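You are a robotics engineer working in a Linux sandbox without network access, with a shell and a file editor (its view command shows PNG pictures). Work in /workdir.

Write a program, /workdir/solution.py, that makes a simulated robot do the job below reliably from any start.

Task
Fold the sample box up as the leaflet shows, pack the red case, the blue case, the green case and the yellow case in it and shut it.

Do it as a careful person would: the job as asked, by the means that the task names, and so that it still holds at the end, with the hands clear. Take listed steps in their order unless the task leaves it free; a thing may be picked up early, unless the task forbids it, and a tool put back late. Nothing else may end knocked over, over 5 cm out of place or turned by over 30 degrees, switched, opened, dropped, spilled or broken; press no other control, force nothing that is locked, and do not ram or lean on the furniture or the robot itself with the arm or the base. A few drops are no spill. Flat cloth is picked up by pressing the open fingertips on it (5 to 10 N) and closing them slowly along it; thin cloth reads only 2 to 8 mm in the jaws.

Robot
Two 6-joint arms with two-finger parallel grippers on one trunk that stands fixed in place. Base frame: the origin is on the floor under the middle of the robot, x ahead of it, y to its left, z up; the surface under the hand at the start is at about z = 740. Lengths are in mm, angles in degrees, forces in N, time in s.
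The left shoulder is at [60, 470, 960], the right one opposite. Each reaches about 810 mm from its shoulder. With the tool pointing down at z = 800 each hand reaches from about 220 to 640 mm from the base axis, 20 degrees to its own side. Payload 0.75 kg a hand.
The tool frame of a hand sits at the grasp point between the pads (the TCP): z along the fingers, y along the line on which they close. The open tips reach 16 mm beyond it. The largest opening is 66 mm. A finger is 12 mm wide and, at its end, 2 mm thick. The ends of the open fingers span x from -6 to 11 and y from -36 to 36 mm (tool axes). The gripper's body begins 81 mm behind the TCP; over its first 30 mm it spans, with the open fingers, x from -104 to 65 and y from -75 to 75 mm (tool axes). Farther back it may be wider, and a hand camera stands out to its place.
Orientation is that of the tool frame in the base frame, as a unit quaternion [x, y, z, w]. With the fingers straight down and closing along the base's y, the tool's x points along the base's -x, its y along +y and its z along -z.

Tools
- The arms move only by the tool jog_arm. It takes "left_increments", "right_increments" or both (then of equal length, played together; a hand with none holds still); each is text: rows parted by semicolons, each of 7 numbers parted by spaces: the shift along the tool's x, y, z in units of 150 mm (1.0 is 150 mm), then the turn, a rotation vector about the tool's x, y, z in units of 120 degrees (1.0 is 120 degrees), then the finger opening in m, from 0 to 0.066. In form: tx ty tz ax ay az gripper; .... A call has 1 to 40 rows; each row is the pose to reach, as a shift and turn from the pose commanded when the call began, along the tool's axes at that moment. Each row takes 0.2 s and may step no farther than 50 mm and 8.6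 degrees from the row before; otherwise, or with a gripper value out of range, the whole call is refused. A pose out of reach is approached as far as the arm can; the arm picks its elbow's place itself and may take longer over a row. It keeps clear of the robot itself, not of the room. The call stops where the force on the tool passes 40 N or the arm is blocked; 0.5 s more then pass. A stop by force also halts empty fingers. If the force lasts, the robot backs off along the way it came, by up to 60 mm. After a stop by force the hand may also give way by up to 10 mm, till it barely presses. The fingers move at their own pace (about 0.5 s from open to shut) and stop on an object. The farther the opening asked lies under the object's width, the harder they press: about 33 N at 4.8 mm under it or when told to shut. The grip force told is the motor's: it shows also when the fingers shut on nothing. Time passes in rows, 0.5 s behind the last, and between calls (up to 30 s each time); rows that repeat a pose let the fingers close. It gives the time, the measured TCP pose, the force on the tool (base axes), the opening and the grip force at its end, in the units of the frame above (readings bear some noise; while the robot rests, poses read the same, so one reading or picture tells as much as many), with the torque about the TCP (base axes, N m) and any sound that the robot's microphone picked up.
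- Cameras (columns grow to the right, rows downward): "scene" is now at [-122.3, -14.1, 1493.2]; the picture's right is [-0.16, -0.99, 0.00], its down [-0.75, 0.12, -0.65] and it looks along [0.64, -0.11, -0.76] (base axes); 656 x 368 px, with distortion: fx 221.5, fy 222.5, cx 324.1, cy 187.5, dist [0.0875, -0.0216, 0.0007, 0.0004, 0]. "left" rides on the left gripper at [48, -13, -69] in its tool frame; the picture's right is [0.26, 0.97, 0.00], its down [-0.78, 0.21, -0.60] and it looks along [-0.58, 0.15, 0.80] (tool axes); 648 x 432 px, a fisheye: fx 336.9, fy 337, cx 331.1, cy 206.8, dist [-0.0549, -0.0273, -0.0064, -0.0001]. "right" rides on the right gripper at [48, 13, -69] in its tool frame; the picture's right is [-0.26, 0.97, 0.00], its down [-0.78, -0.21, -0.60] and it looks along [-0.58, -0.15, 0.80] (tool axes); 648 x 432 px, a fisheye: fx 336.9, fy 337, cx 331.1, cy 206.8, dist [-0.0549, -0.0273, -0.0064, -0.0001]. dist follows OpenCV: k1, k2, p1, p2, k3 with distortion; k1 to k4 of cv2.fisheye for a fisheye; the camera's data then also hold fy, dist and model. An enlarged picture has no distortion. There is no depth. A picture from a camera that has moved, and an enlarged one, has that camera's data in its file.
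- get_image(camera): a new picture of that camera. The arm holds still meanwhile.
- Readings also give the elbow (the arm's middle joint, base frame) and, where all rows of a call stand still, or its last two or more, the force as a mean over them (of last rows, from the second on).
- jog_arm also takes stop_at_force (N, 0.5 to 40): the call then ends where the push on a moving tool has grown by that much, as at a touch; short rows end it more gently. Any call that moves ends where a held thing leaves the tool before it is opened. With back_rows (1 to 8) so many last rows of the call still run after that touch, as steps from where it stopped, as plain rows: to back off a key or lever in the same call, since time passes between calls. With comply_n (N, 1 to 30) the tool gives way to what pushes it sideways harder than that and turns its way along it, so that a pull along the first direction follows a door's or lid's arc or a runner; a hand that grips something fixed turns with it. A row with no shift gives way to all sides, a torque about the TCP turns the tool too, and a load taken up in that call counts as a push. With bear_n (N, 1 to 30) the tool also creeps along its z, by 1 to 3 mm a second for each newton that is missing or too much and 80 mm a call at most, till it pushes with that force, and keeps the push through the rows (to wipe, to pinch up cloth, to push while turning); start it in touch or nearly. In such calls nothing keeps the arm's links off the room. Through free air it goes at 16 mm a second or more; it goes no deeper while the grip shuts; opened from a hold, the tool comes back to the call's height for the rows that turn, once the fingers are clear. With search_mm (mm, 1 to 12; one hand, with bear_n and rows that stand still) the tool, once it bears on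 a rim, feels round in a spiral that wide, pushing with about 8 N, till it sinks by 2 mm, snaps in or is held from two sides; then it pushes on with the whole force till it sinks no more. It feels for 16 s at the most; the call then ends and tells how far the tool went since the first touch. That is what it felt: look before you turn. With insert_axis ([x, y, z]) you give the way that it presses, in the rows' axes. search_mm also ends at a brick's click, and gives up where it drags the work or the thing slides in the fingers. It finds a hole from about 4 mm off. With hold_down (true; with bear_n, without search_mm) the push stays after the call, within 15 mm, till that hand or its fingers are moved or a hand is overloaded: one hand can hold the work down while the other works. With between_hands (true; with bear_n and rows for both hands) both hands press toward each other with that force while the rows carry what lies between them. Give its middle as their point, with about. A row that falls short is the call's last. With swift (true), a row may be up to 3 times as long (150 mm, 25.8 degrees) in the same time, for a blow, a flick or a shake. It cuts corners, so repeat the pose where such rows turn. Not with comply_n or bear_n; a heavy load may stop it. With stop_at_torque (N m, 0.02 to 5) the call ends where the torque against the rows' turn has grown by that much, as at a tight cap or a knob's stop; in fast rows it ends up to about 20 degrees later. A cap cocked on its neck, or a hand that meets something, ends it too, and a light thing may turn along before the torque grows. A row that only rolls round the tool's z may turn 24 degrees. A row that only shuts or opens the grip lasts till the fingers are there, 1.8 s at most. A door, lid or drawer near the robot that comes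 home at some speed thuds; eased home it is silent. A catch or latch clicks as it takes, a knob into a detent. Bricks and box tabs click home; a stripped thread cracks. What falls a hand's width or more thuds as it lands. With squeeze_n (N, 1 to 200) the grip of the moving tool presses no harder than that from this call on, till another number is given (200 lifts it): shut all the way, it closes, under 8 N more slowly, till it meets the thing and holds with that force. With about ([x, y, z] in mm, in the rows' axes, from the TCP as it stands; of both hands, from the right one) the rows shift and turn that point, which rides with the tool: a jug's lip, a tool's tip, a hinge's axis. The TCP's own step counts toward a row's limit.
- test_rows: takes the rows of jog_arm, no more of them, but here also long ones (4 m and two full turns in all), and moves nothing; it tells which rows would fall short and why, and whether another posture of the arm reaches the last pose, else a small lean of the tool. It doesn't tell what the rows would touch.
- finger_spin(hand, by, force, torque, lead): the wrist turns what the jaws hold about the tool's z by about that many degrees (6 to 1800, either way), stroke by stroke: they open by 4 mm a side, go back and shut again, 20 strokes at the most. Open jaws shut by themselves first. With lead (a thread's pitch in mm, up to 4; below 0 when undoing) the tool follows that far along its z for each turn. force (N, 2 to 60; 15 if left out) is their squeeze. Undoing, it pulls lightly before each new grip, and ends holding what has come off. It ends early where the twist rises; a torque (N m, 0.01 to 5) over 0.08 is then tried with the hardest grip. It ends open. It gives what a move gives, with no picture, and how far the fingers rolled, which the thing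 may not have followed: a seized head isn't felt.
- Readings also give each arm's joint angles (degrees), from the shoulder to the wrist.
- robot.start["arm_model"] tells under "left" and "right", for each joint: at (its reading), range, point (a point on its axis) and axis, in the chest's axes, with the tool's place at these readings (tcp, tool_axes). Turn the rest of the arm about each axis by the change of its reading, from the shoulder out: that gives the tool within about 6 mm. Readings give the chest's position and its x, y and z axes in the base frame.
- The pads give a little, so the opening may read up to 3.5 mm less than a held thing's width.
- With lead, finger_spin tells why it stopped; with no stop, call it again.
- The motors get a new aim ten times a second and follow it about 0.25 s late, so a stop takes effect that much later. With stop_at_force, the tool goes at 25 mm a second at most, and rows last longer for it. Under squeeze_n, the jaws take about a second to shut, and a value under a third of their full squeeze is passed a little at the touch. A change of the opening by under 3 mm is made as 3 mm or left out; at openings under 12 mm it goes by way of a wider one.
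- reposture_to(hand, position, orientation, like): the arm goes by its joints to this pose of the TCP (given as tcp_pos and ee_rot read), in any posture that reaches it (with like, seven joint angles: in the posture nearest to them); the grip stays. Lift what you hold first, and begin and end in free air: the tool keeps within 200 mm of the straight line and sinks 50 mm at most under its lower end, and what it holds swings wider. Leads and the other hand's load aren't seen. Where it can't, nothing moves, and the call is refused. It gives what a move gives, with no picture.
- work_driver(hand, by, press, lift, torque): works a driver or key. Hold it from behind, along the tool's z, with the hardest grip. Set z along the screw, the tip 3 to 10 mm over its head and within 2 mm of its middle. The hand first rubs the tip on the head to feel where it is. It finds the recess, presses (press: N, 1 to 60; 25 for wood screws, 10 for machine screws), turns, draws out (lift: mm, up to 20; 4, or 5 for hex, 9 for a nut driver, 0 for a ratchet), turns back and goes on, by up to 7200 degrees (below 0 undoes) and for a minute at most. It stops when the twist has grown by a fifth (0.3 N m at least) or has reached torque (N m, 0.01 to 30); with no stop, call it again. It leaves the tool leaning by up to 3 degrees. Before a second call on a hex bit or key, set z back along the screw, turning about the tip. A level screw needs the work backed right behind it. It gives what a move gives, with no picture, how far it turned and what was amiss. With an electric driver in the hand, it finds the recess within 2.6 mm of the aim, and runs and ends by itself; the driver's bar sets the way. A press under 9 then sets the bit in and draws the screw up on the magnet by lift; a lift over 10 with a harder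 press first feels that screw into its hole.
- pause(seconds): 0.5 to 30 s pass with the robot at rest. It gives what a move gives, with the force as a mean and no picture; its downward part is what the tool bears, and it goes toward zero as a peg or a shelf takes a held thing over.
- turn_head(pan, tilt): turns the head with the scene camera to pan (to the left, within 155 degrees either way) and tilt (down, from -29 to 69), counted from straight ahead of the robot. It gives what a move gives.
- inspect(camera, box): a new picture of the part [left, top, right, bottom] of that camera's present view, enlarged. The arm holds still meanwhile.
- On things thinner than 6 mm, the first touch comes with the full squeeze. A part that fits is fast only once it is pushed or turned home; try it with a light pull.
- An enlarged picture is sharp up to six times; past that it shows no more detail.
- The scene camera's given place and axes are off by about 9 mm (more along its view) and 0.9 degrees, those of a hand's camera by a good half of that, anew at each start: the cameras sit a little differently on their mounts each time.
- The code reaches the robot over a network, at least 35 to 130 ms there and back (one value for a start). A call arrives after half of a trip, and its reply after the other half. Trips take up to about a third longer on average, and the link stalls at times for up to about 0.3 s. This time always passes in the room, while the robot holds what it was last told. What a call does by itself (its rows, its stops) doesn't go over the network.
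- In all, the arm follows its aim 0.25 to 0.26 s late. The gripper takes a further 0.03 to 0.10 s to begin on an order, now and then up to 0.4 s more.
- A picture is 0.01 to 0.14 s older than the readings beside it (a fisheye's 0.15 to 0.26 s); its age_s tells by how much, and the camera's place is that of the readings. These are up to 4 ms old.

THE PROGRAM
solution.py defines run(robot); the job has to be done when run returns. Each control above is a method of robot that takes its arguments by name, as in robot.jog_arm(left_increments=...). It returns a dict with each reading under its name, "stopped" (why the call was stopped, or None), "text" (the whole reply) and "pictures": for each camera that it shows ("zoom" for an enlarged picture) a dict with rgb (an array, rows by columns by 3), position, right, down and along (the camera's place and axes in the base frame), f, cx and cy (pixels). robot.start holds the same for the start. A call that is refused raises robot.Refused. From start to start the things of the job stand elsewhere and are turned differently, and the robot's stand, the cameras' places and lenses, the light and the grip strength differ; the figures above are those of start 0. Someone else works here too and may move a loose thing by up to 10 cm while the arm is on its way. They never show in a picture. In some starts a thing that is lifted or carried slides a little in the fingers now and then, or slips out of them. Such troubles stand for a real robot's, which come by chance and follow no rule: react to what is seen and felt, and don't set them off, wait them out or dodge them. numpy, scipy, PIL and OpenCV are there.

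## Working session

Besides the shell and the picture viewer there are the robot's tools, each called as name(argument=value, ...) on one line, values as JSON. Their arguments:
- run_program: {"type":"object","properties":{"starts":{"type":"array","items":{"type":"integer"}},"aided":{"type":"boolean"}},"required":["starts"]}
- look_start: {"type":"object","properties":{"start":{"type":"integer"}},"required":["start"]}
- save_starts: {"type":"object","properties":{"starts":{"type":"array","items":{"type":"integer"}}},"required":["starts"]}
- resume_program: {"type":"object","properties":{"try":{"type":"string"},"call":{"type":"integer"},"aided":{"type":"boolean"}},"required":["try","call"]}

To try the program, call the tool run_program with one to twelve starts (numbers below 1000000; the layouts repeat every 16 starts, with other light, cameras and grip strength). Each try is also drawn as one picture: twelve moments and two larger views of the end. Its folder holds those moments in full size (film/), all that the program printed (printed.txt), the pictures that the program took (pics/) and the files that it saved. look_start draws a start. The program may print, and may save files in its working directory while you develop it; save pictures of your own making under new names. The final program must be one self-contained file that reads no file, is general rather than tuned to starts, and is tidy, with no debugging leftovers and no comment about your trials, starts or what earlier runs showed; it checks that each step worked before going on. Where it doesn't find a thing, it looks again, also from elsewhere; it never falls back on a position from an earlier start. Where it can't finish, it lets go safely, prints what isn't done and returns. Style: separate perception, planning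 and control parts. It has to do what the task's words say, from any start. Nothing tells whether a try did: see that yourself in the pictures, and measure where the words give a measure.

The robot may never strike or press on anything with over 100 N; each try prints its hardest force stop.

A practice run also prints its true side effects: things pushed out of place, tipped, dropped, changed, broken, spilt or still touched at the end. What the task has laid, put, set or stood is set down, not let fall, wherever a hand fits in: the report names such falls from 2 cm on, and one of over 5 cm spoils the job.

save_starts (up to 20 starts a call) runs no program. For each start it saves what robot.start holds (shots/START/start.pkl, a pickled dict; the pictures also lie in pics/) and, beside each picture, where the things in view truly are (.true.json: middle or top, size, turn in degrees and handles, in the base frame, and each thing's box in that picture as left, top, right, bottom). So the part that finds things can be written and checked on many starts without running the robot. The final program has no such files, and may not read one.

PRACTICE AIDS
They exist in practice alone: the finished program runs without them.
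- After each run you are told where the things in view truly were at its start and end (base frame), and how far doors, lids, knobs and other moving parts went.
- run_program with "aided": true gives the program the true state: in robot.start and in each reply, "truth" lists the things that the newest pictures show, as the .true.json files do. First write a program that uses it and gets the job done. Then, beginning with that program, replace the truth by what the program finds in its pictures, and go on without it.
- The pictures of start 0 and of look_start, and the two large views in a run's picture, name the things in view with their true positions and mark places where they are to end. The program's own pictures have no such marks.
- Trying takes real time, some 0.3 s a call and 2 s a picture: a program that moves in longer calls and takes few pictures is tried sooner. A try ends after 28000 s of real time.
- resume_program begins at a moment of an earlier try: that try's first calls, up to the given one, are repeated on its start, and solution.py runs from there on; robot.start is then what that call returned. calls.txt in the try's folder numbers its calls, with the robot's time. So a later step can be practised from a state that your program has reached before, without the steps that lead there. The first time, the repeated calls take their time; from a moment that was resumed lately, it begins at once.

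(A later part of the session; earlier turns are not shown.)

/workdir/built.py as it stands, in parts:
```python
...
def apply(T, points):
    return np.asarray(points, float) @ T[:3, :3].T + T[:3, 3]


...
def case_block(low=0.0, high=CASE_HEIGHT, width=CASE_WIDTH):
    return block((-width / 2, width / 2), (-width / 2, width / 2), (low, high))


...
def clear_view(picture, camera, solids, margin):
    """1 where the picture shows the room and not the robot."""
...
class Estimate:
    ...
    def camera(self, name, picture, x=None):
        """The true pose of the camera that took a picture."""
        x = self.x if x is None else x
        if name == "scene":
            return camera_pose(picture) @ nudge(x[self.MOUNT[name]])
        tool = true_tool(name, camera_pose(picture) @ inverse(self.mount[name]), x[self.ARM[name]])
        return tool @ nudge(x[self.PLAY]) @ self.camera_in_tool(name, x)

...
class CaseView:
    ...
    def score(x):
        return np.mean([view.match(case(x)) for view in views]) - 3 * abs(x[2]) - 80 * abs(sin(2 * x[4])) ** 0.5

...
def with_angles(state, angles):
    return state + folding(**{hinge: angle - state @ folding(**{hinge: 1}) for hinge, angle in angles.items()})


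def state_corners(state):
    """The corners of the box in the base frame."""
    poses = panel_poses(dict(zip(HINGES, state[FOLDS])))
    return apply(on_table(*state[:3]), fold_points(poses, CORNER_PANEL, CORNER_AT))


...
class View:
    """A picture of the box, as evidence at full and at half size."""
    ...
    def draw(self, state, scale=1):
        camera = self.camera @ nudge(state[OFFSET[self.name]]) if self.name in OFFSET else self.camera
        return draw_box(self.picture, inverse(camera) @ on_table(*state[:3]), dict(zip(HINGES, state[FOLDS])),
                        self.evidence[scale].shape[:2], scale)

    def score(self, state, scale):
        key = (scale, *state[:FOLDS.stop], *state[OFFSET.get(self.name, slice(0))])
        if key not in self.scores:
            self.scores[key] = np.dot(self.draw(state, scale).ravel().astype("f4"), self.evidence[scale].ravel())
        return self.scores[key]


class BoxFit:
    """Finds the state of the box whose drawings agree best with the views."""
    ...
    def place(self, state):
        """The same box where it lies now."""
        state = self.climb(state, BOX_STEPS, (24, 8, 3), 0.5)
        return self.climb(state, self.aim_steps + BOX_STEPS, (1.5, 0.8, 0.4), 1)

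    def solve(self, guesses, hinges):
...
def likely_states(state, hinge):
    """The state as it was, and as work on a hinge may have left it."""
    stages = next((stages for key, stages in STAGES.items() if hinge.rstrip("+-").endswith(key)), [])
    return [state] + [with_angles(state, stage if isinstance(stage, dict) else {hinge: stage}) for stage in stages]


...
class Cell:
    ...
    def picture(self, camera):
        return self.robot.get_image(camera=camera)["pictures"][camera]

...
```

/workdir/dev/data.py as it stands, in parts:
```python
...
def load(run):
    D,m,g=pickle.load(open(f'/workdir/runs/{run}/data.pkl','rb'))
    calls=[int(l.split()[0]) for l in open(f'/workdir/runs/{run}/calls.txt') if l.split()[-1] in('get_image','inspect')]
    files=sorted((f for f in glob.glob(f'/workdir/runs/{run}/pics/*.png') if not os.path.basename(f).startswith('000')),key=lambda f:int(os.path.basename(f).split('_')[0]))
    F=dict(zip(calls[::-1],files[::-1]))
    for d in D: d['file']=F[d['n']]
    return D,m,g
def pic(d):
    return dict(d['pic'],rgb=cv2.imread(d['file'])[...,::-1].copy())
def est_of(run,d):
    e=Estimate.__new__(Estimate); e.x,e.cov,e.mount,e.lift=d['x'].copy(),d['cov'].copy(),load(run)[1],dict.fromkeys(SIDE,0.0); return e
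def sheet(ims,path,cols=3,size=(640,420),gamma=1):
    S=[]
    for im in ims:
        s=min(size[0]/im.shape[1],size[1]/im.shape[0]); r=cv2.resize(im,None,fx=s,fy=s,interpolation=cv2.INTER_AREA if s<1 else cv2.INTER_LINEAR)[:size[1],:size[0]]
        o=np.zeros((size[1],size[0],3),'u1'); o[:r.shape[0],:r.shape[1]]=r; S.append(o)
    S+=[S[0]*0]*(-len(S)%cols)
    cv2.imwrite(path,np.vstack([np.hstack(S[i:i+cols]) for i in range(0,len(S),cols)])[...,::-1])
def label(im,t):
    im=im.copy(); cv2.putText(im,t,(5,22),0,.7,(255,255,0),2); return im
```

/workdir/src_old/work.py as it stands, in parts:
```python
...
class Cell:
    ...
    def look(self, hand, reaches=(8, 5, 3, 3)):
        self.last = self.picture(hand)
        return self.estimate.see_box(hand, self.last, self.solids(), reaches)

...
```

```bash
cd /workdir; awk '/^== wing-/{f=1} f{print}' runs/132_start79/out.txt | grep -v "slide \[" | cut -c1-170 | awk '/^== flap/{g=1} g{print}' | head -150
```

```text
== flap t 1210.8
   l touch tip [12.2  2.6  1.3] off [ 2.   2.6 -0.2] F [ 2.4  2.  12. ] w 66.0 0.0  
   l draw tip [7.3 0.7 1. ] off [ 7.2  0.7 -0.5] F [12.2  4.9 16.2] w 66.0 0.1  
   l draw tip [ 1.2 -1.3  1.5] off [ 1.1 -1.3  0. ] F [7.8 1.3 7.9] w 66.0 0.9  
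   l draw tip [-6.  -0.9  2.2] off [-6.1 -0.9  0.7] F [2.4 1.2 1.2] w 66.0 0.1  
   l press tip [ 3.4 -0.8  1.4] off [ 0.3 -0.8 -0. ] F [-5.9 -4.8 20.6] w 64.8 0.0  
   l lift tip [ 4.9 -1.   8.4] off [ 0.  -1.  -0.7] F [ 7.4  1.7 26.3] w 54.0 15.2  
   l tilt tip [-0.3 -1.  15.3] off [ 1.  -1.  -1.1] F [ 5.2  2.  27.9] w 47.3 6.6  
   l leave tip [ 9.  -1.3 15.7] off [ 0.  -1.3  0.1] F [-2.2 -0.7 -1.8] w 66.0 0.1  
sync 797 [422. -69.  15.] err [1.8 0.6 0.5]  inner:79/91 top:99/88 flap:24/26
   r press tip [-2.8 96.4  4.7] off [-2.8 -3.6 -0.7] F [-4.9 -6.  27.6] w 0.0 24.9  
   l fold tip [-39.4  -4.1  20.6] off [ 1.2 -4.1 -2.2] F [8.  0.2 1.8] w 66.0 0.2  
   l press tip [-41.7  -4.   21.2] off [-1.  -4.  -1.6] F [7.4 0.2 1.1] w 66.0 0.2  
   l leave tip [-21.3  -3.6  49. ] off [-2.5 -3.6  1.4] F [ 0.1  0.2 -0.8] w 66.0 0.0  
   r leave tip [-2.5 98.1 16.6] off [-2.5 -1.9 -3.8] F [ 2.   0.9 -2.1] w 0.0 25.1  
sync 823 [421. -70.  16.] err [1.4 0.1 0.8]  flap:68/70
CHECKPOINT flap call 823
== checking the cases again t 1293.6
CHECKPOINT checking_the_cases_again call 823
== lid t 1293.6
   r press tip [ -2.8 -32.1   2.1] off [-2.8 -2.1 -0.7] F [-0.9 -1.9 19.5] w 0.0 25.6  
   l pinch tip [ 7.7 -0.6 16.6] off [ 0.2 -0.6 -1.9] F [7.9 1.  3. ] w 1.9 32.9  
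   l lift tip [-6.3 -0.7 74. ] off [-0.1 -0.7 -0.3] F [-2.7 -0.7 -1.3] w 1.9 32.8  
   l leave tip [ -4.   -2.8 110.7] off [-0.8 -2.8  1.5] F [ 0.5  0.2 -1. ] w 29.8 0.2  
   r leave tip [ -4.4 -33.   14.3] off [-4.4 -3.  -3.5] F [ 0.9  0.5 -0.9] w 0.0 25.7  
sync 849 [420. -70.  15.] err [1.  1.1 0.5]  lid:2/-1 back:4/6 flap:65/67 fe+:82/90
   r press tip [ -3.1 -11.5   1.9] off [-3.1 -1.5 -0.9] F [-2.2 -1.2 19.4] w 0.0 25.6  
   l fold tip [-40.2  -2.4 188.7] off [ 0.5 -2.4 -2.7] F [ 4.8  0.6 -0.4] w 66.0 0.0  
   l leave tip [190.8  -1.8 219.7] off [ 1.9 -1.8  1. ] F [-0.7 -0.8 -2.3] w 66.0 0.1  
   r leave tip [ -2.3 -11.8  16.4] off [-2.3 -1.8 -1.4] F [ 2.1  0.5 -1.3] w 0.0 25.8  
sync 872 [419. -72.  15.] err [1.4 0.2 0.2]  lid:2/0 back:39/40 flap:69/67
   r press tip [-5.2 -1.6 46.9] off [-1.1 -1.6 -0.5] F [ 5.2  0.7 18.1] w 0.0 25.4  
   l fold tip [-69.8  -3.5  88. ] off [ 2.8 -3.5 -4.6] F [4.1 1.3 2.9] w 0.0 25.4  
   r off tip [39.3  0.3 54.4] off [-1.2  0.3  0.6] F [-0.   0.2 -1.4] w 0.0 25.7  
   l low tip [-79.1  -3.5  78.7] off [ 0.5 -3.5 -2.4] F [3.6 1.2 2.8] w 0.0 26.6  
sync 888 [419. -75.  15.] err [ 0.5  0.2 -0.3]  lid:45/66 back:90/91 wing-:91/96
   lid short 26.64
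sync 894 [419. -77.  15.] err [ 0.5 -0.3 -0.3]  lid:41/68 back:90/91
   lid short 30.16
sync 900 [419. -76.  15.] err [ 0.5  0.1 -0.3]  lid:36/72 back:89/91 flap:54/67
   lid short 35.89
sync 906 [420. -76.  15.] err [ 0.9  0.1 -0.3]  lid:31/76 fe-:72/90 back:90/91
   lid short 39.61
sync 912 [420. -76.  14.] err [ 0.9  0.1 -0.4]  lid:29/80 fe-:77/90 back:90/91 top:95/88 front:85/89
   lid short 41.98
   r brace tip [-5.   1.9 54.1] off [7.5 1.9 0.3] F [ 6.8 -3.1  1.5] w 0.0 26.3  
   l tuck tip [-78.3  -3.   52.3] off [-3.  -3.3  5.1] F [4.3 1.8 7. ] w 0.0 25.4  
   l tuck tip [-79.   -2.9  51. ] off [-3.7 -3.3  7.9] F [2.5 0.2 8.9] w 0.0 25.5  
   l tuck tip [-80.6  -3.4  49.7] off [-5.3 -3.7 10.6] F [ 4.1  0.5 10.1] w 0.0 25.7  
   l tuck tip [-81.9  -3.7  49.6] off [-6.6 -4.  14.5] F [ 2.2  1.4 10.6] w 0.0 25.7  
   l tuck tip [-83.6  -4.2  48. ] off [-8.3 -4.5 16.9] F [ 5.8  2.2 13.9] w 0.0 25.8  
   l tuck tip [-85.   -4.6  47.2] off [-9.7 -5.  20.1] F [ 8.  2. 17.] w 0.0 25.5  
   l tuck tip [-86.3  -5.2  47.3] off [-11.   -5.5  24.1] F [ 7.3  2.6 17.1] w 0.0 25.2  
   l tuck tip [-87.9  -5.6  47.3] off [-12.6  -5.9  28.2] F [ 7.5  2.6 18.1] w 0.0 26.0  
   r leave tip [27.4 -0.3 68.3] off [ 1.9 -0.3  0.6] F [-1.   1.6  0. ] w 0.0 25.6  
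   l press tip [-82.1  -1.6  49. ] off [-1.1 -1.6  1.4] F [ 1.4 -0.3  0. ] w 0.0 26.0  
   l press tip [-83.1  -0.6  50.1] off [-2.1 -0.6  2.5] F [-1.2 -0.4 -1.2] w 0.0 25.7  
   l press tip [-82.1   0.   49.7] off [-1.1  0.   2.1] F [-0.5 -0.2 -0.7] w 0.0 26.0  
   l press tip [-81.6   0.   48.3] off [-0.6  0.   0.6] F [-1.5 -0.9  6.3] w 0.0 25.0  
   l press tip [-81.6   0.2  48. ] off [-0.6  0.2  0.3] F [-1.4 -1.1  9.1] w 0.0 25.5  
   l press tip [-81.1   0.   47.4] off [-0.1  0.  -0.2] F [-0.8 -1.2 11.6] w 0.0 25.2  
   l leave tip [-67.9  -2.6 106.2] off [ 1.1 -2.6 -1.4] F [-3.3 -1.2 -1.6] w 0.0 26.1  
sync 946 [424. -79.  14.] err [ 3.8 -2.1 -0.4]  lid:49/54 back:55/80 front:94/89 flap:38/22 be-:102/92
aim  949 [424. -79.  14.] err [ 3.8 -2.1 -0.4]  be-:102/88
   r press tip [-5.5 -3.1 45.7] off [-1.4 -3.1 -1.8] F [ 4.9  0.9 15.8] w 0.0 24.8  
   l fold tip [-72.4  -2.8  93.5] off [ 0.1 -2.8  0.9] F [2.5 0.5 1.9] w 0.0 22.6  
   r off tip [39.7 -1.4 54.9] off [-0.8 -1.4  1.2] F [ 0.2 -0.1 -0.1] w 0.0 25.3  
   l low tip [-79.5  -1.8  79.2] off [ 0.1 -1.8 -1.9] F [4.1 1.3 0.8] w 0.0 23.4  
sync 964 [422. -76.  14.] err [ 0.9 -0.1 -0. ]  lid:68/74 fe-:84/90 back:90/85
   lid short 3.68
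sync 970 [422. -76.  14.] err [ 0.9 -0.1 -0. ]  lid:69/76 back:90/85
   lid short 2.28
sync 976 [421. -76.  14.] err [-0.  -0.1 -0. ]  lid:70/77 back:90/85
   lid short 0.64
   r brace tip [-8.8 -0.7 52.3] off [ 3.7 -0.7 -1.5] F [ 3.7 -1.3 -0.2] w 0.0 24.8  
   l tuck tip [-82.4  -2.9  69.1] off [-1.2 -3.  -0.2] F [ 2.7 -0.6  4.1] w 0.0 23.1  
   l tuck tip [-82.5  -2.8  66.7] off [-1.4 -2.9  1.3] F [2.8 0.5 3.5] w 0.0 23.1  
   l tuck tip [-82.   -2.6  60.6] off [-0.8 -2.7 -0.7] F [2.4 1.7 2.8] w 0.0 23.0  
   r leave tip [26.3  1.4 69.1] off [0.8 1.4 1.3] F [-1.6  1.7 -1.2] w 0.0 24.6  
   l press tip [-83.7  -0.9  48.8] off [-2.7 -0.9  1.2] F [2.8 1.5 4.3] w 0.0 23.3  
   l press tip [-84.7  -0.8  48.6] off [-3.7 -0.8  1. ] F [0.8 0.9 5.8] w 0.0 23.1  
   l press tip [-85.   -0.9  48.5] off [-4.  -0.9  0.9] F [1.1 0.7 6.4] w 0.0 22.9  
   l press tip [-83.7  -0.8  47.4] off [-2.7 -0.8 -0.2] F [-2.6 -0.4  8.7] w 0.0 23.2  
   l leave tip [-69.9  -0.2 105.6] off [-0.9 -0.2 -2. ] F [-2.8 -0.8 -1.3] w 0.0 23.2  
sync 1000 [421. -43.   8.] err [ 2.  -2.7 -0.8]  lid:48/56 back:57/85 top:110/88 flap:31/11
   r press tip [-6.1 -2.2 45.7] off [-1.1 -2.2 -0.8] F [ 2.   0.8 14.8] w 0.0 25.1  
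   l fold tip [-67.1 -28.1 125.7] off [  5.5 -28.1  33.2] F [25.7  6.7 24. ] w 0.0 25.6  
   r off tip [40.3  1.  53.2] off [0.3 1.  0.7] F [ 1.  -2.8  0.9] w 0.0 24.7  
   l low tip [-83.3  -7.5  93.4] off [-3.7 -7.5 12.3] F [ 6.6  2.  10.5] w 0.0 26.1  
sync 1023 [498. -74.  15.] err [64.1 24.3 15.5]  lid:75/60 back:83/70 top:103/88 front:84/89 flap:32/4 side-:96/90
   lid short 3.16
sync 1029 [498. -78.  13.] err [64.1 20.5 12.9]  lid:78/60 back:78/71 flap:32/-1
   lid short 5.67
sync 1035 [496. -78.  12.] err [62.3 21.1 11.7]  lid:77/60 fe-:81/90 back:78/72 flap:32/-7
   lid short 6.43
sync 1041 [495. -79.  12.] err [60.8 20.7 12. ]  lid:76/59 back:78/74 flap:32/-14
   lid short 6.79
sync 1047 [493. -79.  12.] err [58.3 20.7 12. ]  lid:76/60 back:78/76 flap:32/-27
   lid short 7.39
   r brace tip [-12.2   0.8  57.1] off [0.8 0.8 4.6] F [ 3.5 -3.4  2.4] w 0.0 24.4  
   l tuck tip [-41.3  57.9  73.4] off [-13.1  -6.8  24.4] F [ 0.3 -0.3 12.9] w 0.0 25.8  
   l tuck tip [-41.5  57.8  71.5] off [-13.4  -6.8  26.5] F [ 1.3  0.7 14.5] w 0.0 26.1  
   l tuck tip [-42.1  57.8  71. ] off [-13.9  -6.9  30. ] F [ 2.   0.4 16.8] w 0.0 25.7  
   l tuck tip [-42.8  57.9  70.4] off [-14.7  -6.8  33.4] F [ 7.   2.8 20.3] w 0.0 25.2  
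   l tuck tip [-42.9  57.1  66.6] off [-14.8  -7.5  33.6] F [ 8.   2.8 20.3] w 0.0 25.5  
   l tuck tip [-43.7  56.9  66.5] off [-15.6  -7.7  37.5] F [ 9.1  3.3 22.6] w 0.0 25.2  
   l tuck tip [-44.4  57.1  63.8] off [-16.3  -7.6  38.8] F [ 5.6  1.3 21.7] w 0.0 25.7  
   r leave tip [26.6  0.6 66.6] off [1.6 0.6 0.1] F [-0.9  4.  -1.4] w 0.0 23.9  
   l press tip [-82.7   0.4  46.4] off [-1.7  0.4 -1.2] F [3.5 2.9 3.2] w 0.0 25.8  
   l leave tip [-69.2  -1.5 105.3] off [-0.1 -1.5 -2.3] F [-3.8 -2.5 -1.7] w 0.0 26.2  
sync 1076 [442. -93.   4.] err [ 2.3 -1.8  0.6]  wing+:95/101 lid:47/88 back:52/87 inner:74/91 top:100/88 front:93/89 flap:28/-9 be-:112/90
   r press tip [-7.5 -3.6 46.1] off [-2.5 -3.6 -0.4] F [ 5.3 -0.9 16.7] w 0.0 24.0  
   l fold tip [-59.4 -33.3 118.7] off [ 13.1 -33.3  26.1] F [20.2  5.8 17.9] w 0.0 23.1  
   r off tip [38.8 -1.4 52.2] off [-1.2 -1.4 -0.3] F [-0.1  0.3 -1.7] w 0.0 24.7  
   l low tip [-81.4  -4.8  90.5] off [-1.8 -4.8  9.4] F [5.8 2.  6.2] w 0.0 22.4  
sync 1100 [ 517. -172.   -9.] err [ 68.7 -16.3  -2.7]  lid:99/61 back:54/67 front:97/89 side-:100/92 be-:112/101
   lid short 8.24
sync 1106 [ 514. -169.   -6.] err [ 65.7 -11.3   0.5]  lid:93/61 back:59/68 side-:104/92
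   lid short 8.71
sync 1112 [ 507. -169.   -5.] err [ 58.2 -11.3   1.4]  lid:92/60 back:60/70 top:97/88 side-:116/92
   lid short 9.03
sync 1118 [ 503. -169.   -4.] err [ 54.2 -10.3   1.7]  lid:91/60 back:61/71 side-:122/92 be-:112/104 wing-:104/95
   lid short 9.24
sync 1126 [ 449. -165.   -6.] err [-1.2 -5.9  0. ]  lid:68/60 back:65/73 side-:125/92 side+:98/91
   lid short 28.32
   r brace tip [-16.6  -1.2  53. ] off [-3.6 -1.2  0.5] F [ 1.2 -1.8  0.6] w 0.0 24.3  
   l tuck tip [-15.4   6.1  70. ] off [-8.2 -9.5 22.9] F [ 3.7  2.2 13.5] w 0.0 22.6  
   l tuck tip [-15.7   6.1  69.7] off [-8.5 -9.5 26.6] F [ 3.4  2.  15.2] w 0.0 23.1  
   l tuck tip [-16.6   6.   69.1] off [-9.3 -9.6 30. ] F [ 2.9  2.7 16.3] w 0.0 22.8  
   l tuck tip [-18.    5.8  68.5] off [-10.7  -9.8  33.3] F [ 4.3  3.4 17.2] w 0.0 23.1  
   l tuck tip [-17.2   7.9  55.4] off [-10.   -7.7  24.3] F [ 0.7  0.9 12.7] w 0.0 22.4  
   r leave tip [24.3  1.3 66.2] off [-0.7  1.3 -0.3] F [-1.4  1.5  0.1] w 0.0 24.6  
['left hand out of reach, approached as far as the arm can: row 15 (row 15: joint 2 at its end (1 is at the shoulder); short by 3.0 mm and 0.0 degrees)']
   STOP a pose was out of reach
sync 1150 [ 452. -159.   -6.] err [ 2.8 -2.3  0.3]  wing+:91/101 lid:47/58 back:56/74 inner:79/91 flap:23/-18 be-:112/89
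   r press tip [-6.6 -2.2 46. ] off [-1.6 -2.2 -0.5] F [ 3.5 -0.1 15.9] w 0.0 25.5  
   l fold tip [-75.8 -12.8 144.2] off [ -4.3 -12.8  50.7] F [20.3 12.1 22.3] w 0.0 22.7  
   r off tip [40.3 -0.2 53.1] off [ 0.3 -0.2  0.6] F [ 0.4 -0.3 -1.9] w 0.0 25.9  
   l low tip [-78.2 -12.   99.9] off [  0.4 -12.   17.9] F [7.2 3.9 9. ] w 0.0 22.4  
sync 1170 [ 469. -227.   60.] err [  6.3 -21.5  61.6]  lid:59/60 be+:85/89 back:87/70 flap:10/-17 be-:111/102
   lid short 14.77
sync 1176 [ 471. -229.   60.] err [  7.8 -22.   61.6]  lid:58/60 back:92/72
   lid short 10.79
sync 1182 [ 474. -230.   60.] err [ 10.8 -23.5  61.6]  lid:58/60 back:93/74
   lid short 10.63
sync 1188 [ 471. -229.   60.] err [  8.5 -22.   61.6]  lid:61/60 back:93/76
   lid short 7.36
sync 1194 [ 468. -226.   60.] err [  5.5 -19.   62.2]  lid:63/61 back:93/78 flap:10/-33
   lid short 4.72
   r brace tip [ 0.6 -9.1 54. ] off [13.6 -9.1  1.5] F [ 9.3  2.8 -0.1] w 0.0 25.3  
```

View /workdir/runs/132_start79/film.png

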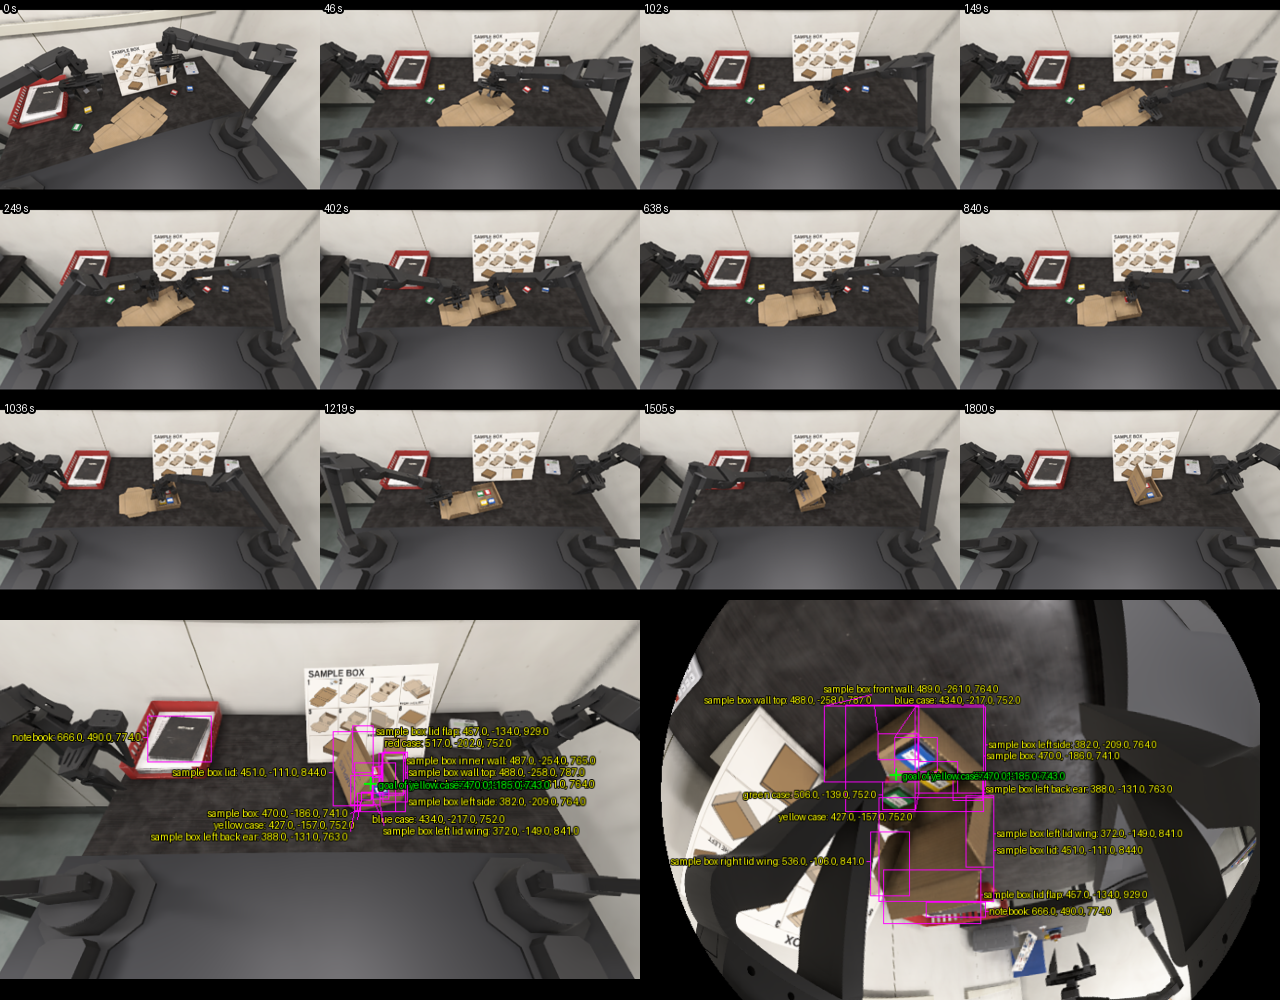

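```bash
cd /workdir; cat src/track.py; ls dev; ls runs/132_start79/pics | sed -n '/^08[89]/p'; grep -n "^ *88[0-9]\b" runs/132_start79/calls.txt | cut -c1-150
```

```text
from vision import *


def make_corners():
    """All corners of the outlines at both faces of the card: their panel's number and place, and for
    each side of an outline its corner numbers, its outward normal and the hinge that it lies on, if any."""
    panel, corners, sides = [], [], []
    for number, (name, (parent, _, _, outline)) in enumerate(PANELS.items()):
        first, count = len(corners), len(outline)
        corners += [(*p, z) for z in (0, CARD) for p in outline]
        panel += [number] * 2 * count
        for i in range(count):
            j = (i + 1) % count
            middle, n = (outline[i] + outline[j]) / 2, unit(outline[j] - outline[i])[::-1] * (1, -1)
            n = -n if inside_polygon(outline, middle + 0.3 * n) else n
            beside = [other for other in PANELS if inside_polygon(PANELS[other][3], middle + 1.8 * n)]
            hinge = next((name if other == parent else other for other in beside if other == parent or PANELS[other][0] == name), None)
            sides.append((number, first + vec(i, j, j + count, i + count).astype(int), (*n, 0), hinge))
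    return np.array(panel), np.array(corners), sides


CORNER_PANEL, CORNER_AT, SIDES = make_corners()
SIDE_PANEL, SIDE_CORNERS, SIDE_NORMAL = (np.array([side[k] for side in SIDES]) for k in range(3))
FIRST_CORNER = np.searchsorted(CORNER_PANEL, range(len(PANELS) + 1))
SIDES_OF = [np.flatnonzero(SIDE_PANEL == k) for k in range(len(PANELS))]


def painting_order(points, pixels, stack, facing):
    """The panels from the hindmost on. facing: for each, 1 if its inner face is seen, else -1."""
    first = FIRST_CORNER[:-1]
    height = (points @ stack[:, :3, 2].T - (stack[:, :3, 2] * stack[:, :3, 3]).sum(1) - CARD / 2) * facing
    behind, before = np.maximum.reduceat(height, first) < 3.2, np.minimum.reduceat(height, first) > -3.2
    low, high = np.minimum.reduceat(pixels, first), np.maximum.reduceat(pixels, first)
    hides = ~behind & ~before.T & (low[:, None] < high).all(2) & (high[:, None] > low).all(2)
    order, left = [], list(np.argsort(-np.add.reduceat(points[:, 2], first) / np.diff(FIRST_CORNER)))
    count = hides.sum(1)
    while left:
        order.append(min(left, key=count.__getitem__))
        left.remove(order[-1])
        count = count - hides[:, order[-1]]
    return order


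def draw_box(picture, to_camera, angles, shape, scale):
    """An image with two channels: where the picture would show card, and where edges."""
    stack = to_camera @ np.array(list(panel_poses(angles).values()))
    points = np.einsum("nij,nj->ni", stack[CORNER_PANEL, :3, :3], CORNER_AT) + stack[CORNER_PANEL, :3, 3]
    pixels = np.rint(((project(picture, points) + 0.5) * scale - 0.5) * 16).astype(np.int32)
    facing = -np.sign((stack[:, :3, 2] * points[FIRST_CORNER[:-1]]).sum(1))
    turned = (np.einsum("nij,nj->ni", stack[SIDE_PANEL, :3, :3], SIDE_NORMAL) * points[SIDE_CORNERS[:, 0]]).sum(1) < 0
    image = np.zeros((*shape, 2), np.uint8)
    for k in painting_order(points, pixels, stack, facing):
        near = slice(2, 4) if facing[k] > 0 else slice(0, 2)
        cv2.fillPoly(image, [pixels[SIDE_CORNERS[SIDES_OF[k], 3 * (facing[k] > 0)]]], (255, 0), cv2.LINE_8, 4)
        for i in SIDES_OF[k]:
            hinge = SIDES[i][3]
            edge = 255 if hinge is None else min(abs(angles[hinge]), 90) * (0.7 if facing[k] > 0 else 1.8)
            if turned[i]:
                cv2.fillConvexPoly(image, pixels[SIDE_CORNERS[i]], (255, 255 * (hinge is None)), cv2.LINE_8, 4)
            if edge > 20:
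                cv2.line(image, *pixels[SIDE_CORNERS[i, near]].tolist(), (255, edge), 1, cv2.LINE_8, 4)
        if k == 0 and facing[0] > 0:
            for slot in SLOTS:
                at = project(picture, apply(stack[0], np.c_[slot, np.full(4, CARD)]))
                cv2.fillConvexPoly(image, np.rint(((at + 0.5) * scale - 0.5) * 16).astype(np.int32), (0, 255), cv2.LINE_8, 4)
    return image


def card_evidence(rgb, clear):
    """For each pixel, how much it speaks for card, and for an edge."""
    rgb = cv2.GaussianBlur(rgb.astype("f4"), (0, 0), 0.6)
    hue, saturation, value = cv2.split(cv2.cvtColor(rgb, cv2.COLOR_RGB2HSV))
    brown = (np.abs(hue - 31) < 15) & (saturation < 0.7)
    card = value[brown & (saturation > 0.34) & (clear > 0)]
    if len(card) < 500:
        return np.zeros((*clear.shape, 2), "f4")
    lit, around = np.percentile(card, 85), np.ones((5, 5))
    other = ((value > 0.55 * lit) & (saturation < 0.25)) | ((value > 0.35 * lit) & (saturation > 0.33) & ~brown)
    tone = (rgb[..., 0] - rgb[..., 2]) / lit
    least = np.percentile(tone[clear > 0], 20) + 0.05
    low, high = cv2.erode(tone, around), cv2.dilate(tone, around)
    card = np.where(low < least, (tone - np.maximum(least, low + 0.3 * (high - low))) / np.maximum((high - low) / 3, 0.03), 1)
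    slope = np.hypot(cv2.Sobel(value, -1, 1, 0), cv2.Sobel(value, -1, 0, 1)) / 8 / (cv2.dilate(value, around) + 0.3 * lit)
    evidence = np.dstack([np.where(other, -0.7, np.clip(card, -1, 1)), 3 * (slope / (slope + 0.05) - 0.3)])
    return (evidence * clear[..., None]).astype("f4")


# A state of the fit: the box's x, y and yaw, its hinge angles, and for each hand how its camera is off its reading.
FOLDS = slice(3, 3 + len(HINGES))
OFFSET = {hand: slice(FOLDS.stop + 6 * k, FOLDS.stop + 6 * k + 6) for k, hand in enumerate(SIDE)}
AXES = np.eye(FOLDS.stop + 12)
HINGE_RANGE = {hinge: (-30, 140) if "ear" in hinge else (-1, 125) for hinge in HINGES}


def folding(**degrees):
    return sum(AXES[3 + HINGES.index(hinge)] * value for hinge, value in degrees.items())


def with_angles(state, angles):
    return state + folding(**{hinge: angle - state @ folding(**{hinge: 1}) for hinge, angle in angles.items()})


def state_corners(state):
    """The corners of the box in the base frame."""
    poses = panel_poses(dict(zip(HINGES, state[FOLDS])))
    return apply(on_table(*state[:3]), fold_points(poses, CORNER_PANEL, CORNER_AT))


BOX_STEPS = [AXES[0], AXES[1], 0.4 * AXES[2], 0.4 * AXES[2] + 0.6 * AXES[0]]
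HINGE_STEPS = ([folding(**{hinge: 0.4 if hinge in ("back", "lid") else 1.3}) for hinge in HINGES]
               + [folding(front=1, top=-1), folding(top=4, inner=-4), folding(back=1, lid=-1.3), folding(lid=0.4, flap=-1.5)])
OFFSET_COST = np.r_[np.zeros(FOLDS.stop), [0, 0, 15, 0, 0, 1000] * 2]
LOWEST, HIGHEST = (vec(*[bound] * 3, *(HINGE_RANGE[hinge][k] for hinge in HINGES), *[bound] * 12) for k, bound in enumerate((-1e4, 1e4)))


class View:
    """A picture of the box, as evidence at full and at half size."""

    def __init__(self, name, picture, camera, gains, clear, points):
        self.name, self.camera, self.scores = name, camera, {}
        pixels = project(picture, apply(inverse(camera), points))
        left, top = np.clip(pixels.min(0) - 30, 0, np.array(clear.shape[::-1]) - 40).astype(int)
        width, height = 2 * (np.maximum(np.minimum(pixels.max(0) + 30, clear.shape[::-1]) - (left, top), 40).astype(int) // 2)
        part = np.s_[top:top + height, left:left + width]
        self.picture = dict(picture, cx=picture["cx"] - left, cy=picture["cy"] - top)
        self.evidence = {1: card_evidence(picture["rgb"] * gains, clear)[part] / 255}
        self.evidence[0.5] = 4 * cv2.resize(self.evidence[1], None, fx=0.5, fy=0.5, interpolation=cv2.INTER_AREA)

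    def draw(self, state, scale=1):
        camera = self.camera @ nudge(state[OFFSET[self.name]]) if self.name in OFFSET else self.camera
        return draw_box(self.picture, inverse(camera) @ on_table(*state[:3]), dict(zip(HINGES, state[FOLDS])),
                        self.evidence[scale].shape[:2], scale)

    def score(self, state, scale):
        key = (scale, *state[:FOLDS.stop], *state[OFFSET.get(self.name, slice(0))])
        if key not in self.scores:
            self.scores[key] = np.dot(self.draw(state, scale).ravel().astype("f4"), self.evidence[scale].ravel())
        return self.scores[key]


class BoxFit:
    """Finds the state of the box whose drawings agree best with the views."""

    def __init__(self, views, before):
        self.views, self.before = views, before
        offsets = [AXES[OFFSET[view.name]] for view in views if view.name in OFFSET]
        self.aim_steps = [step for axes in offsets for step in 0.12 * axes[3:5]]
        self.range_steps = [step for axes in offsets for step in (2 * axes[2], 0.3 * axes[5])]

    def score(self, state, scale):
        change = np.minimum(3 * np.abs(state - self.before)[FOLDS], 100).sum()
        return sum(view.score(state, scale) for view in self.views) - change - state ** 2 @ OFFSET_COST

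    def climb(self, state, steps, sizes, scale):
        best = self.score(state, scale)
        for size, step in itertools.product(sizes, steps):
            for sign in (size, -size):
                start = best
                while True:
                    trial = np.clip(state + sign * step, LOWEST, HIGHEST)
                    score = self.score(trial, scale)
                    if score <= best:
                        break
                    state, best = trial, score
                if best > start:
                    break
        return state

    def best(self, states):
        return max(states, key=lambda state: self.score(state, 0.5))

    def aim(self, state):
        """The same state, with the hands' cameras set so that they show the box where it is."""
        state = self.climb(state, self.aim_steps, (6, 3, 1.5), 0.5)
        return self.climb(state, self.aim_steps + self.range_steps, (1.5, 0.8, 0.4), 1)

    def place(self, state):
        """The same box where it lies now."""
        state = self.climb(state, BOX_STEPS, (24, 8, 3), 0.5)
        return self.climb(state, self.aim_steps + BOX_STEPS, (1.5, 0.8, 0.4), 1)

    def solve(self, guesses, hinges):
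        state = self.best([self.climb(guess, BOX_STEPS, (24, 8, 3), 0.5) for guess in guesses])
        state = self.climb(state, self.aim_steps + BOX_STEPS, (3, 1.5), 0.5)
        for hinge in hinges:
            state = self.best([state] + [with_angles(state, {hinge: a}) for a in np.arange(*HINGE_RANGE[hinge], 4)])
        moving = (np.abs(state) > 2) + folding(**dict.fromkeys(hinges, 1))
        steps = [step for step in HINGE_STEPS if np.any(step * moving)] + self.aim_steps + BOX_STEPS + self.range_steps
        return self.climb(self.climb(state, steps, (3, 1.5), 0.5), steps, (1.5, 0.8, 0.8, 0.4, 0.4), 1)


ROLLED = {"front": 89, "top": 89, "inner": 90, "front ear+": 90, "front ear-": 90, "side+": 89, "side-": 89}
LID_IN = {"back": 89, "back ear+": 90, "back ear-": 90, "wing+": 91, "wing-": 91}
STAGES = {"side": [20, 80], "ear": [85], "wing": [22, 95], "flap": [22, 65],
          "front": [dict(front=0, top=8, inner=4), dict(front=48, top=52, inner=10), dict(front=70, top=60, inner=60), ROLLED],
          "back": [dict(back=6, lid=0), dict(back=40, lid=0), dict(back=55, lid=45), dict(LID_IN, lid=68), dict(LID_IN, lid=92, flap=84)]}


def likely_states(state, hinge):
    """The state as it was, and as work on a hinge may have left it."""
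    stages = next((stages for key, stages in STAGES.items() if hinge.rstrip("+-").endswith(key)), [])
    return [state] + [with_angles(state, stage if isinstance(stage, dict) else {hinge: stage}) for stage in stages]
__pycache__
a1.pkl
a1.py
a2.py
a3.py
a4.py
a5.py
base.py
brief.py
c1.py
crease.py
crk.py
data.py
e1.py
e2.py
e3.py
e4.py
flat.py
full.py
g1.py
harness.py
k1.py
kin.py
log.sh
p1.py
q1.py
r1.py
r2.py
r3.py
r4.py
r5.py
r6.py
s1.py
slides.py
sub.py
sum.py
t1.py
t2.py
t3.py
t4.pkl
t4.py
t5.py
t6.py
t7.py
tumble.py
v1.py
v2.py
valid_004_start10_left.png
valid_004_start10_right.png
valid_004_start26_left.png
valid_004_start26_right.png
880:880 1410.5 s jog_arm
881:881 1417.5 s jog_arm
882:882 1420.5 s jog_arm
883:883 1421.6 s jog_arm
884:884 1421.7 s inspect
885:885 1421.7 s inspect
886:886 1421.8 s inspect
887:887 1421.8 s inspect
888:888 1421.9 s inspect
889:889 1424.0 s jog_arm
```

```bash
cd /workdir; for f in runs/132_start*/out.txt runs/124_start*/out.txt runs/117_start*/out.txt; do echo $f; awk '/l low|r low/{f=1} /brace/{f=0} f' $f | grep -v "lid short" | sed 's/err \[[^]]*\]//; s/F \[.*//' | cut -c1-100 | head -4; done
```

```text
runs/132_start72/out.txt
   l low tip [-78.3  -0.2  79. ] off [ 1.3 -0.2 -2.1] 
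sync 882 [361. -52.  -4.]   back:90/91 lid:68/66
sync 888 [361. -52.  -4.]   back:90/91 lid:70/68
runs/132_start73/out.txt
   l low tip [-78.   -0.8  80.8] off [ 1.6 -0.8 -0.3] 
sync 882 [364. -14.  -5.]   back:89/91 lid:68/65
sync 888 [364. -15.  -5.]   back:89/91 lid:73/70
runs/132_start74/out.txt
   l low tip [-79.   -1.   80.2] off [ 0.6 -1.  -0.9] 
sync 903 [395. -40.   2.]   inner:78/90 lid:67/65 back:90/91
sync 909 [394. -40.   2.]   lid:68/67 be-:85/89 back:90/90
sync 915 [394. -40.   2.]   lid:69/69 back:92/90
runs/132_start75/out.txt
   l low tip [-80.4   2.4  78.1] off [-0.7  2.4 -3. ] 
sync 892 [362. -95.   8.]   lid:68/65 back:90/91 inner:78/90
sync 898 [362. -95.   8.]   lid:69/67 back:90/91 fe-:81/90
sync 904 [362. -95.   8.]   lid:70/69 back:91/91
runs/132_start76/out.txt
   l low tip [-79.3  -0.2  78.2] off [ 0.3 -0.2 -2.9] 
sync 969 [372. -18.   3.]   lid:69/67 back:89/91
sync 975 [372. -18.   3.]   lid:70/68 back:90/90
runs/132_start77/out.txt
   l low tip [-78.7  -1.5  80.6] off [ 0.9 -1.5 -0.5] 
sync 893 [396. -20.  -7.]   lid:66/64 back:89/91
sync 899 [396. -20.  -7.]   lid:70/68 back:89/91
sync 905 [396. -20.  -7.]   lid:72/69 back:89/91
runs/132_start79/out.txt
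   l low tip [-79.1  -3.5  78.7] off [ 0.5 -3.5 -2.4] 
sync 888 [419. -75.  15.]   lid:45/66 back:90/91 wing-:91/96
sync 894 [419. -77.  15.]   lid:41/68 back:90/91
sync 900 [419. -76.  15.]   lid:36/72 back:89/91 flap:54/67
runs/132_start94/out.txt
   l low tip [-79.6  -0.8  80.5] off [-0.  -0.8 -0.6] 
sync 889 [381. -22.  -0.]   back:90/91 lid:68/66
sync 895 [381. -22.  -0.]   back:90/90 lid:70/68 inner:87/91
runs/124_start64/out.txt
   l low tip [-79.1  -1.1  78.1] off [ 0.5 -1.1 -3. ] 
sync 1032 [414. -37.   9.]   back:90/91 lid:69/67
sync 1038 [414. -37.  10.]   back:91/90 lid:69/68 top:105/89
sync 1044 [414. -37.  10.]   back:90/90 lid:70/70
runs/124_start65/out.txt
   l low tip [-78.3  -2.6  82.3] off [ 1.3 -2.6  1.2] 
sync 1030 [356. -16. -11.]   back:90/91 lid:66/64
sync 1036 [356. -18. -11.]   front:94/89 back:88/91 lid:71/68
runs/124_start66/out.txt
   l low tip [-79.1  -1.4  79.1] off [ 0.5 -1.4 -2. ] 
sync 1124 [383.  -5.  -0.]   top:96/87 back:89/91 lid:69/66
sync 1130 [383.  -5.  -0.]   fe-:85/90 back:89/91 lid:70/68
sync 1136 [383.  -5.  -0.]   back:90/91 lid:71/68
runs/124_start67/out.txt
   l low tip [-78.6  -0.7  78.9] off [ 1.  -0.7 -2.2] 
sync 843 [364. -68.   5.]   lid:68/66 back:89/91
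sync 849 [364. -68.   5.]   lid:69/68 back:90/90
sync 855 [364. -66.   6.]   lid:71/70 back:91/90
runs/124_start68/out.txt
   l low tip [-79.4  -1.9  80.4] off [ 0.2 -1.9 -0.7] 
sync 861 [387. -19.  -1.]   lid:68/65 top:94/89 back:89/91
sync 867 [387. -19.  -1.]   lid:71/68 back:89/91
runs/124_start69/out.txt
   l low tip [-78.4  -1.6  80.3] off [ 1.3 -1.6 -0.8] 
sync 844 [ 413. -106.   11.]   lid:71/66 fe-:81/90 back:87/91 be-:86/91
sync 850 [ 414. -108.   11.]   lid:69/67 back:89/91
sync 856 [ 414. -108.   11.]   lid:71/69 back:90/90
runs/124_start70/out.txt
   l low tip [-78.9  -1.9  78.8] off [ 0.7 -1.9 -2.3] 
sync 846 [418. -57.   9.]   lid:67/66 back:90/91
sync 852 [418. -58.   8.]   lid:67/67 back:91/91 top:102/89
sync 858 [418. -58.   8.]   lid:69/69 back:91/91
runs/124_start71/out.txt
   l low tip [-79.2  -0.7  78.9] off [ 0.4 -0.7 -2.2] 
sync 1123 [368. -46.  -2.]   lid:67/66 back:90/91
sync 1129 [369. -46.  -2.]   lid:69/68 back:90/90
runs/117_start58/out.txt
   l low tip [-78.8  -1.   79.3] off [ 0.9 -1.  -1.8] 
sync 882 [369. -42.  -1.]   lid:70/66 back:88/91
sync 888 [369. -42.  -1.]   lid:72/68 back:88/91
runs/117_start60/out.txt
   l low tip [-79.3  -0.5  79.6] off [ 0.3 -0.5 -1.5] 
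sync 913 [378. -57.  -1.]   lid:69/66 back:89/91
sync 919 [378. -57.  -0.]   be-:84/89 lid:71/68 back:89/91
runs/117_start61/out.txt
   l low tip [-79.9  -1.8  79.6] off [-0.3 -1.8 -1.5] 
sync 884 [396. -28.  -9.]   back:89/91 lid:68/65
sync 890 [396. -28.  -9.]   back:89/91 lid:69/66
sync 896 [396. -28.  -9.]   back:89/91 lid:70/68
runs/117_start63/out.txt
   l low tip [-79.7  -1.   79.3] off [-0.1 -1.  -1.8] 
sync 865 [421. -54.   7.]   lid:67/67 back:91/91
sync 871 [422. -56.   7.]   lid:69/68 back:91/91
sync 877 [422. -56.   7.]   lid:69/68 back:91/90
runs/117_start78/out.txt
   l low tip [-78.6   0.2  79.1] off [ 1.   0.2 -2. ] 
sync 913 [358.   7.   3.]   fe-:86/90 top:101/89 front:94/89 back:89/91 lid:69/66
sync 919 [358.   7.   3.]   back:88/91 lid:71/68
sync 925 [358.   7.   3.]   back:88/91 lid:72/69
```

```bash
cd /workdir; cat dev/data.py | head -60; ls runs/132_start79/pics | wc -l; ls runs/132_start79/pics | tail -5; ls runs/132_start79 | grep -v cp_; sed -n 1,60p dev/t7.py
```

```text
import pickle,sys,os,glob,json
sys.path.insert(0,'/workdir/src')
from skills import *
np.set_printoptions(precision=1, suppress=True, linewidth=170)
@functools.cache
def load(run):
    D,m,g=pickle.load(open(f'/workdir/runs/{run}/data.pkl','rb'))
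    calls=[int(l.split()[0]) for l in open(f'/workdir/runs/{run}/calls.txt') if l.split()[-1] in('get_image','inspect')]
    files=sorted((f for f in glob.glob(f'/workdir/runs/{run}/pics/*.png') if not os.path.basename(f).startswith('000')),key=lambda f:int(os.path.basename(f).split('_')[0]))
    F=dict(zip(calls[::-1],files[::-1]))
    for d in D: d['file']=F[d['n']]
    return D,m,g
def pic(d):
    return dict(d['pic'],rgb=cv2.imread(d['file'])[...,::-1].copy())
def est_of(run,d):
    e=Estimate.__new__(Estimate); e.x,e.cov,e.mount,e.lift=d['x'].copy(),d['cov'].copy(),load(run)[1],dict.fromkeys(SIDE,0.0); return e
def sheet(ims,path,cols=3,size=(640,420),gamma=1):
    S=[]
    for im in ims:
        s=min(size[0]/im.shape[1],size[1]/im.shape[0]); r=cv2.resize(im,None,fx=s,fy=s,interpolation=cv2.INTER_AREA if s<1 else cv2.INTER_LINEAR)[:size[1],:size[0]]
        o=np.zeros((size[1],size[0],3),'u1'); o[:r.shape[0],:r.shape[1]]=r; S.append(o)
    S+=[S[0]*0]*(-len(S)%cols)
    cv2.imwrite(path,np.vstack([np.hstack(S[i:i+cols]) for i in range(0,len(S),cols)])[...,::-1])
def label(im,t):
    im=im.copy(); cv2.putText(im,t,(5,22),0,.7,(255,255,0),2); return im
1022
971_zoom.png
972_zoom.json
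972_zoom.png
999_zoom.json
999_zoom.png
calls.txt
data.pkl
film
film.png
out.txt
pics
printed.txt
solution.py
from data import *
import pickle
st=pickle.load(open('/workdir/shots/0/start.pkl','rb')); e=Estimate(st)
R=pickle.load(open('t4.pkl','rb'))[::4]
for y,z,A in ((430,990,75),(430,990,85),(430,990,95)):
 for lean in (15,20,25):
  o=[]
  for h in SIDE:
    fr=[];jm=[]
    for r in R:
        s=r[5]; box=on_table(*s[:3]); P=apply(box,rim_points(dict(zip(HINGES,s[FOLDS]))))
        at=vec(300,y*SIDE[h],z); az=-A*SIDE[h]
        T=pose(at,leaning(az,lean)@rz(OFF*SIDE[h] if (OFF:=0) else 0))
        p=e.hand_view(h,T); cam=e.camera(h,p)
        c=clear_view(p,cam,arm_solids(h,T,66),2)
        fr.append(sample(c,project(p,apply(inverse(cam),P)),0).mean()); jm.append(joint_margin(h,T))
    o.append((np.mean(fr)*100,np.min(fr)*100,np.min(jm)))
  print(A,lean,np.array(o).ravel(),joints_for(h,T))
```

```bash
cd /workdir; cat > dev/look.py <<'EOF'
from data import *
def views_of(run,n):
    D,m,g=load(run); out=[]
    grp=[d for d in D if n-2<=d['n']<=n]
    for d in grp:
        e=est_of(run,d); e.offsets=d['offsets']; p=pic(d); cam=e.camera(d['cam'],p)
        cases=[apply(c,case_block(0,22,44)) for c in d['cases'].values()]
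        st=e.state; pts=np.vstack([state_corners(s) for s in (likely_states(st,d['hinges'][0]) if d['hinges'] else [st])])
        out.append((View(d['cam'],p,cam,g[d['cam']],clear_view(p,cam,d['solids']+cases,4),pts),d,st,p))
    return out
def render(V,state,p):
    im=V.draw(state); ev=V.evidence[1]*255
    l,t=int(round(p['cx']-V.picture['cx'])),int(round(p['cy']-V.picture['cy']))
    rgb=p['rgb'][t:t+ev.shape[0],l:l+ev.shape[1]].copy(); rgb=(255*(rgb/255)**.7).astype('u1')
    o=rgb.copy(); o[im[...,1]>60]=(0,255,255)
    e=np.dstack([np.clip(ev[...,0]*127+127,0,255)]*3).astype('u1')
    return o,e
if __name__=='__main__':
    run=sys.argv[1]; ims=[]
    for n in map(int,sys.argv[2:]):
        vs=views_of(run,n); st=vs[0][2]; d=vs[0][1]
        fit=BoxFit([v[0] for v in vs],st); s=fit.solve(likely_states(st,d['hinges'][0]),d['hinges'])
        tr=fit.place(with_angles(s,d['angles']))
        print(n,s[:3],{k:round(a) for k,a in zip(HINGES,s[FOLDS]) if k in('back','lid','flap')},fit.score(s,1),tr[:3],{k:round(a) for k,a in d['angles'].items() if k in('back','lid','flap')},fit.score(tr,1))
        for V,d,_,p in vs:
            a,e=render(V,s,p); b,_=render(V,tr,p); ims+=[label(a,'fit %d'%n),label(b,'true'),e]
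    sheet(ims,'/workdir/look.png',3,(520,380))
EOF
cd dev; python3 look.py 132_start79 888 912
```

```text
888 [419.4 -75.3  14.6] {'back': 90, 'lid': 45, 'flap': 67} 16603.946875 [418.7 -74.9  14.9] {'lid': 66, 'back': 91, 'flap': 67} 16146.22953125
912 [419.8 -76.4  14.5] {'back': 90, 'lid': 29, 'flap': 53} 14956.745546875001 [419.1 -75.6  14.9] {'lid': 80, 'back': 91, 'flap': 66} 13148.6088671875
```

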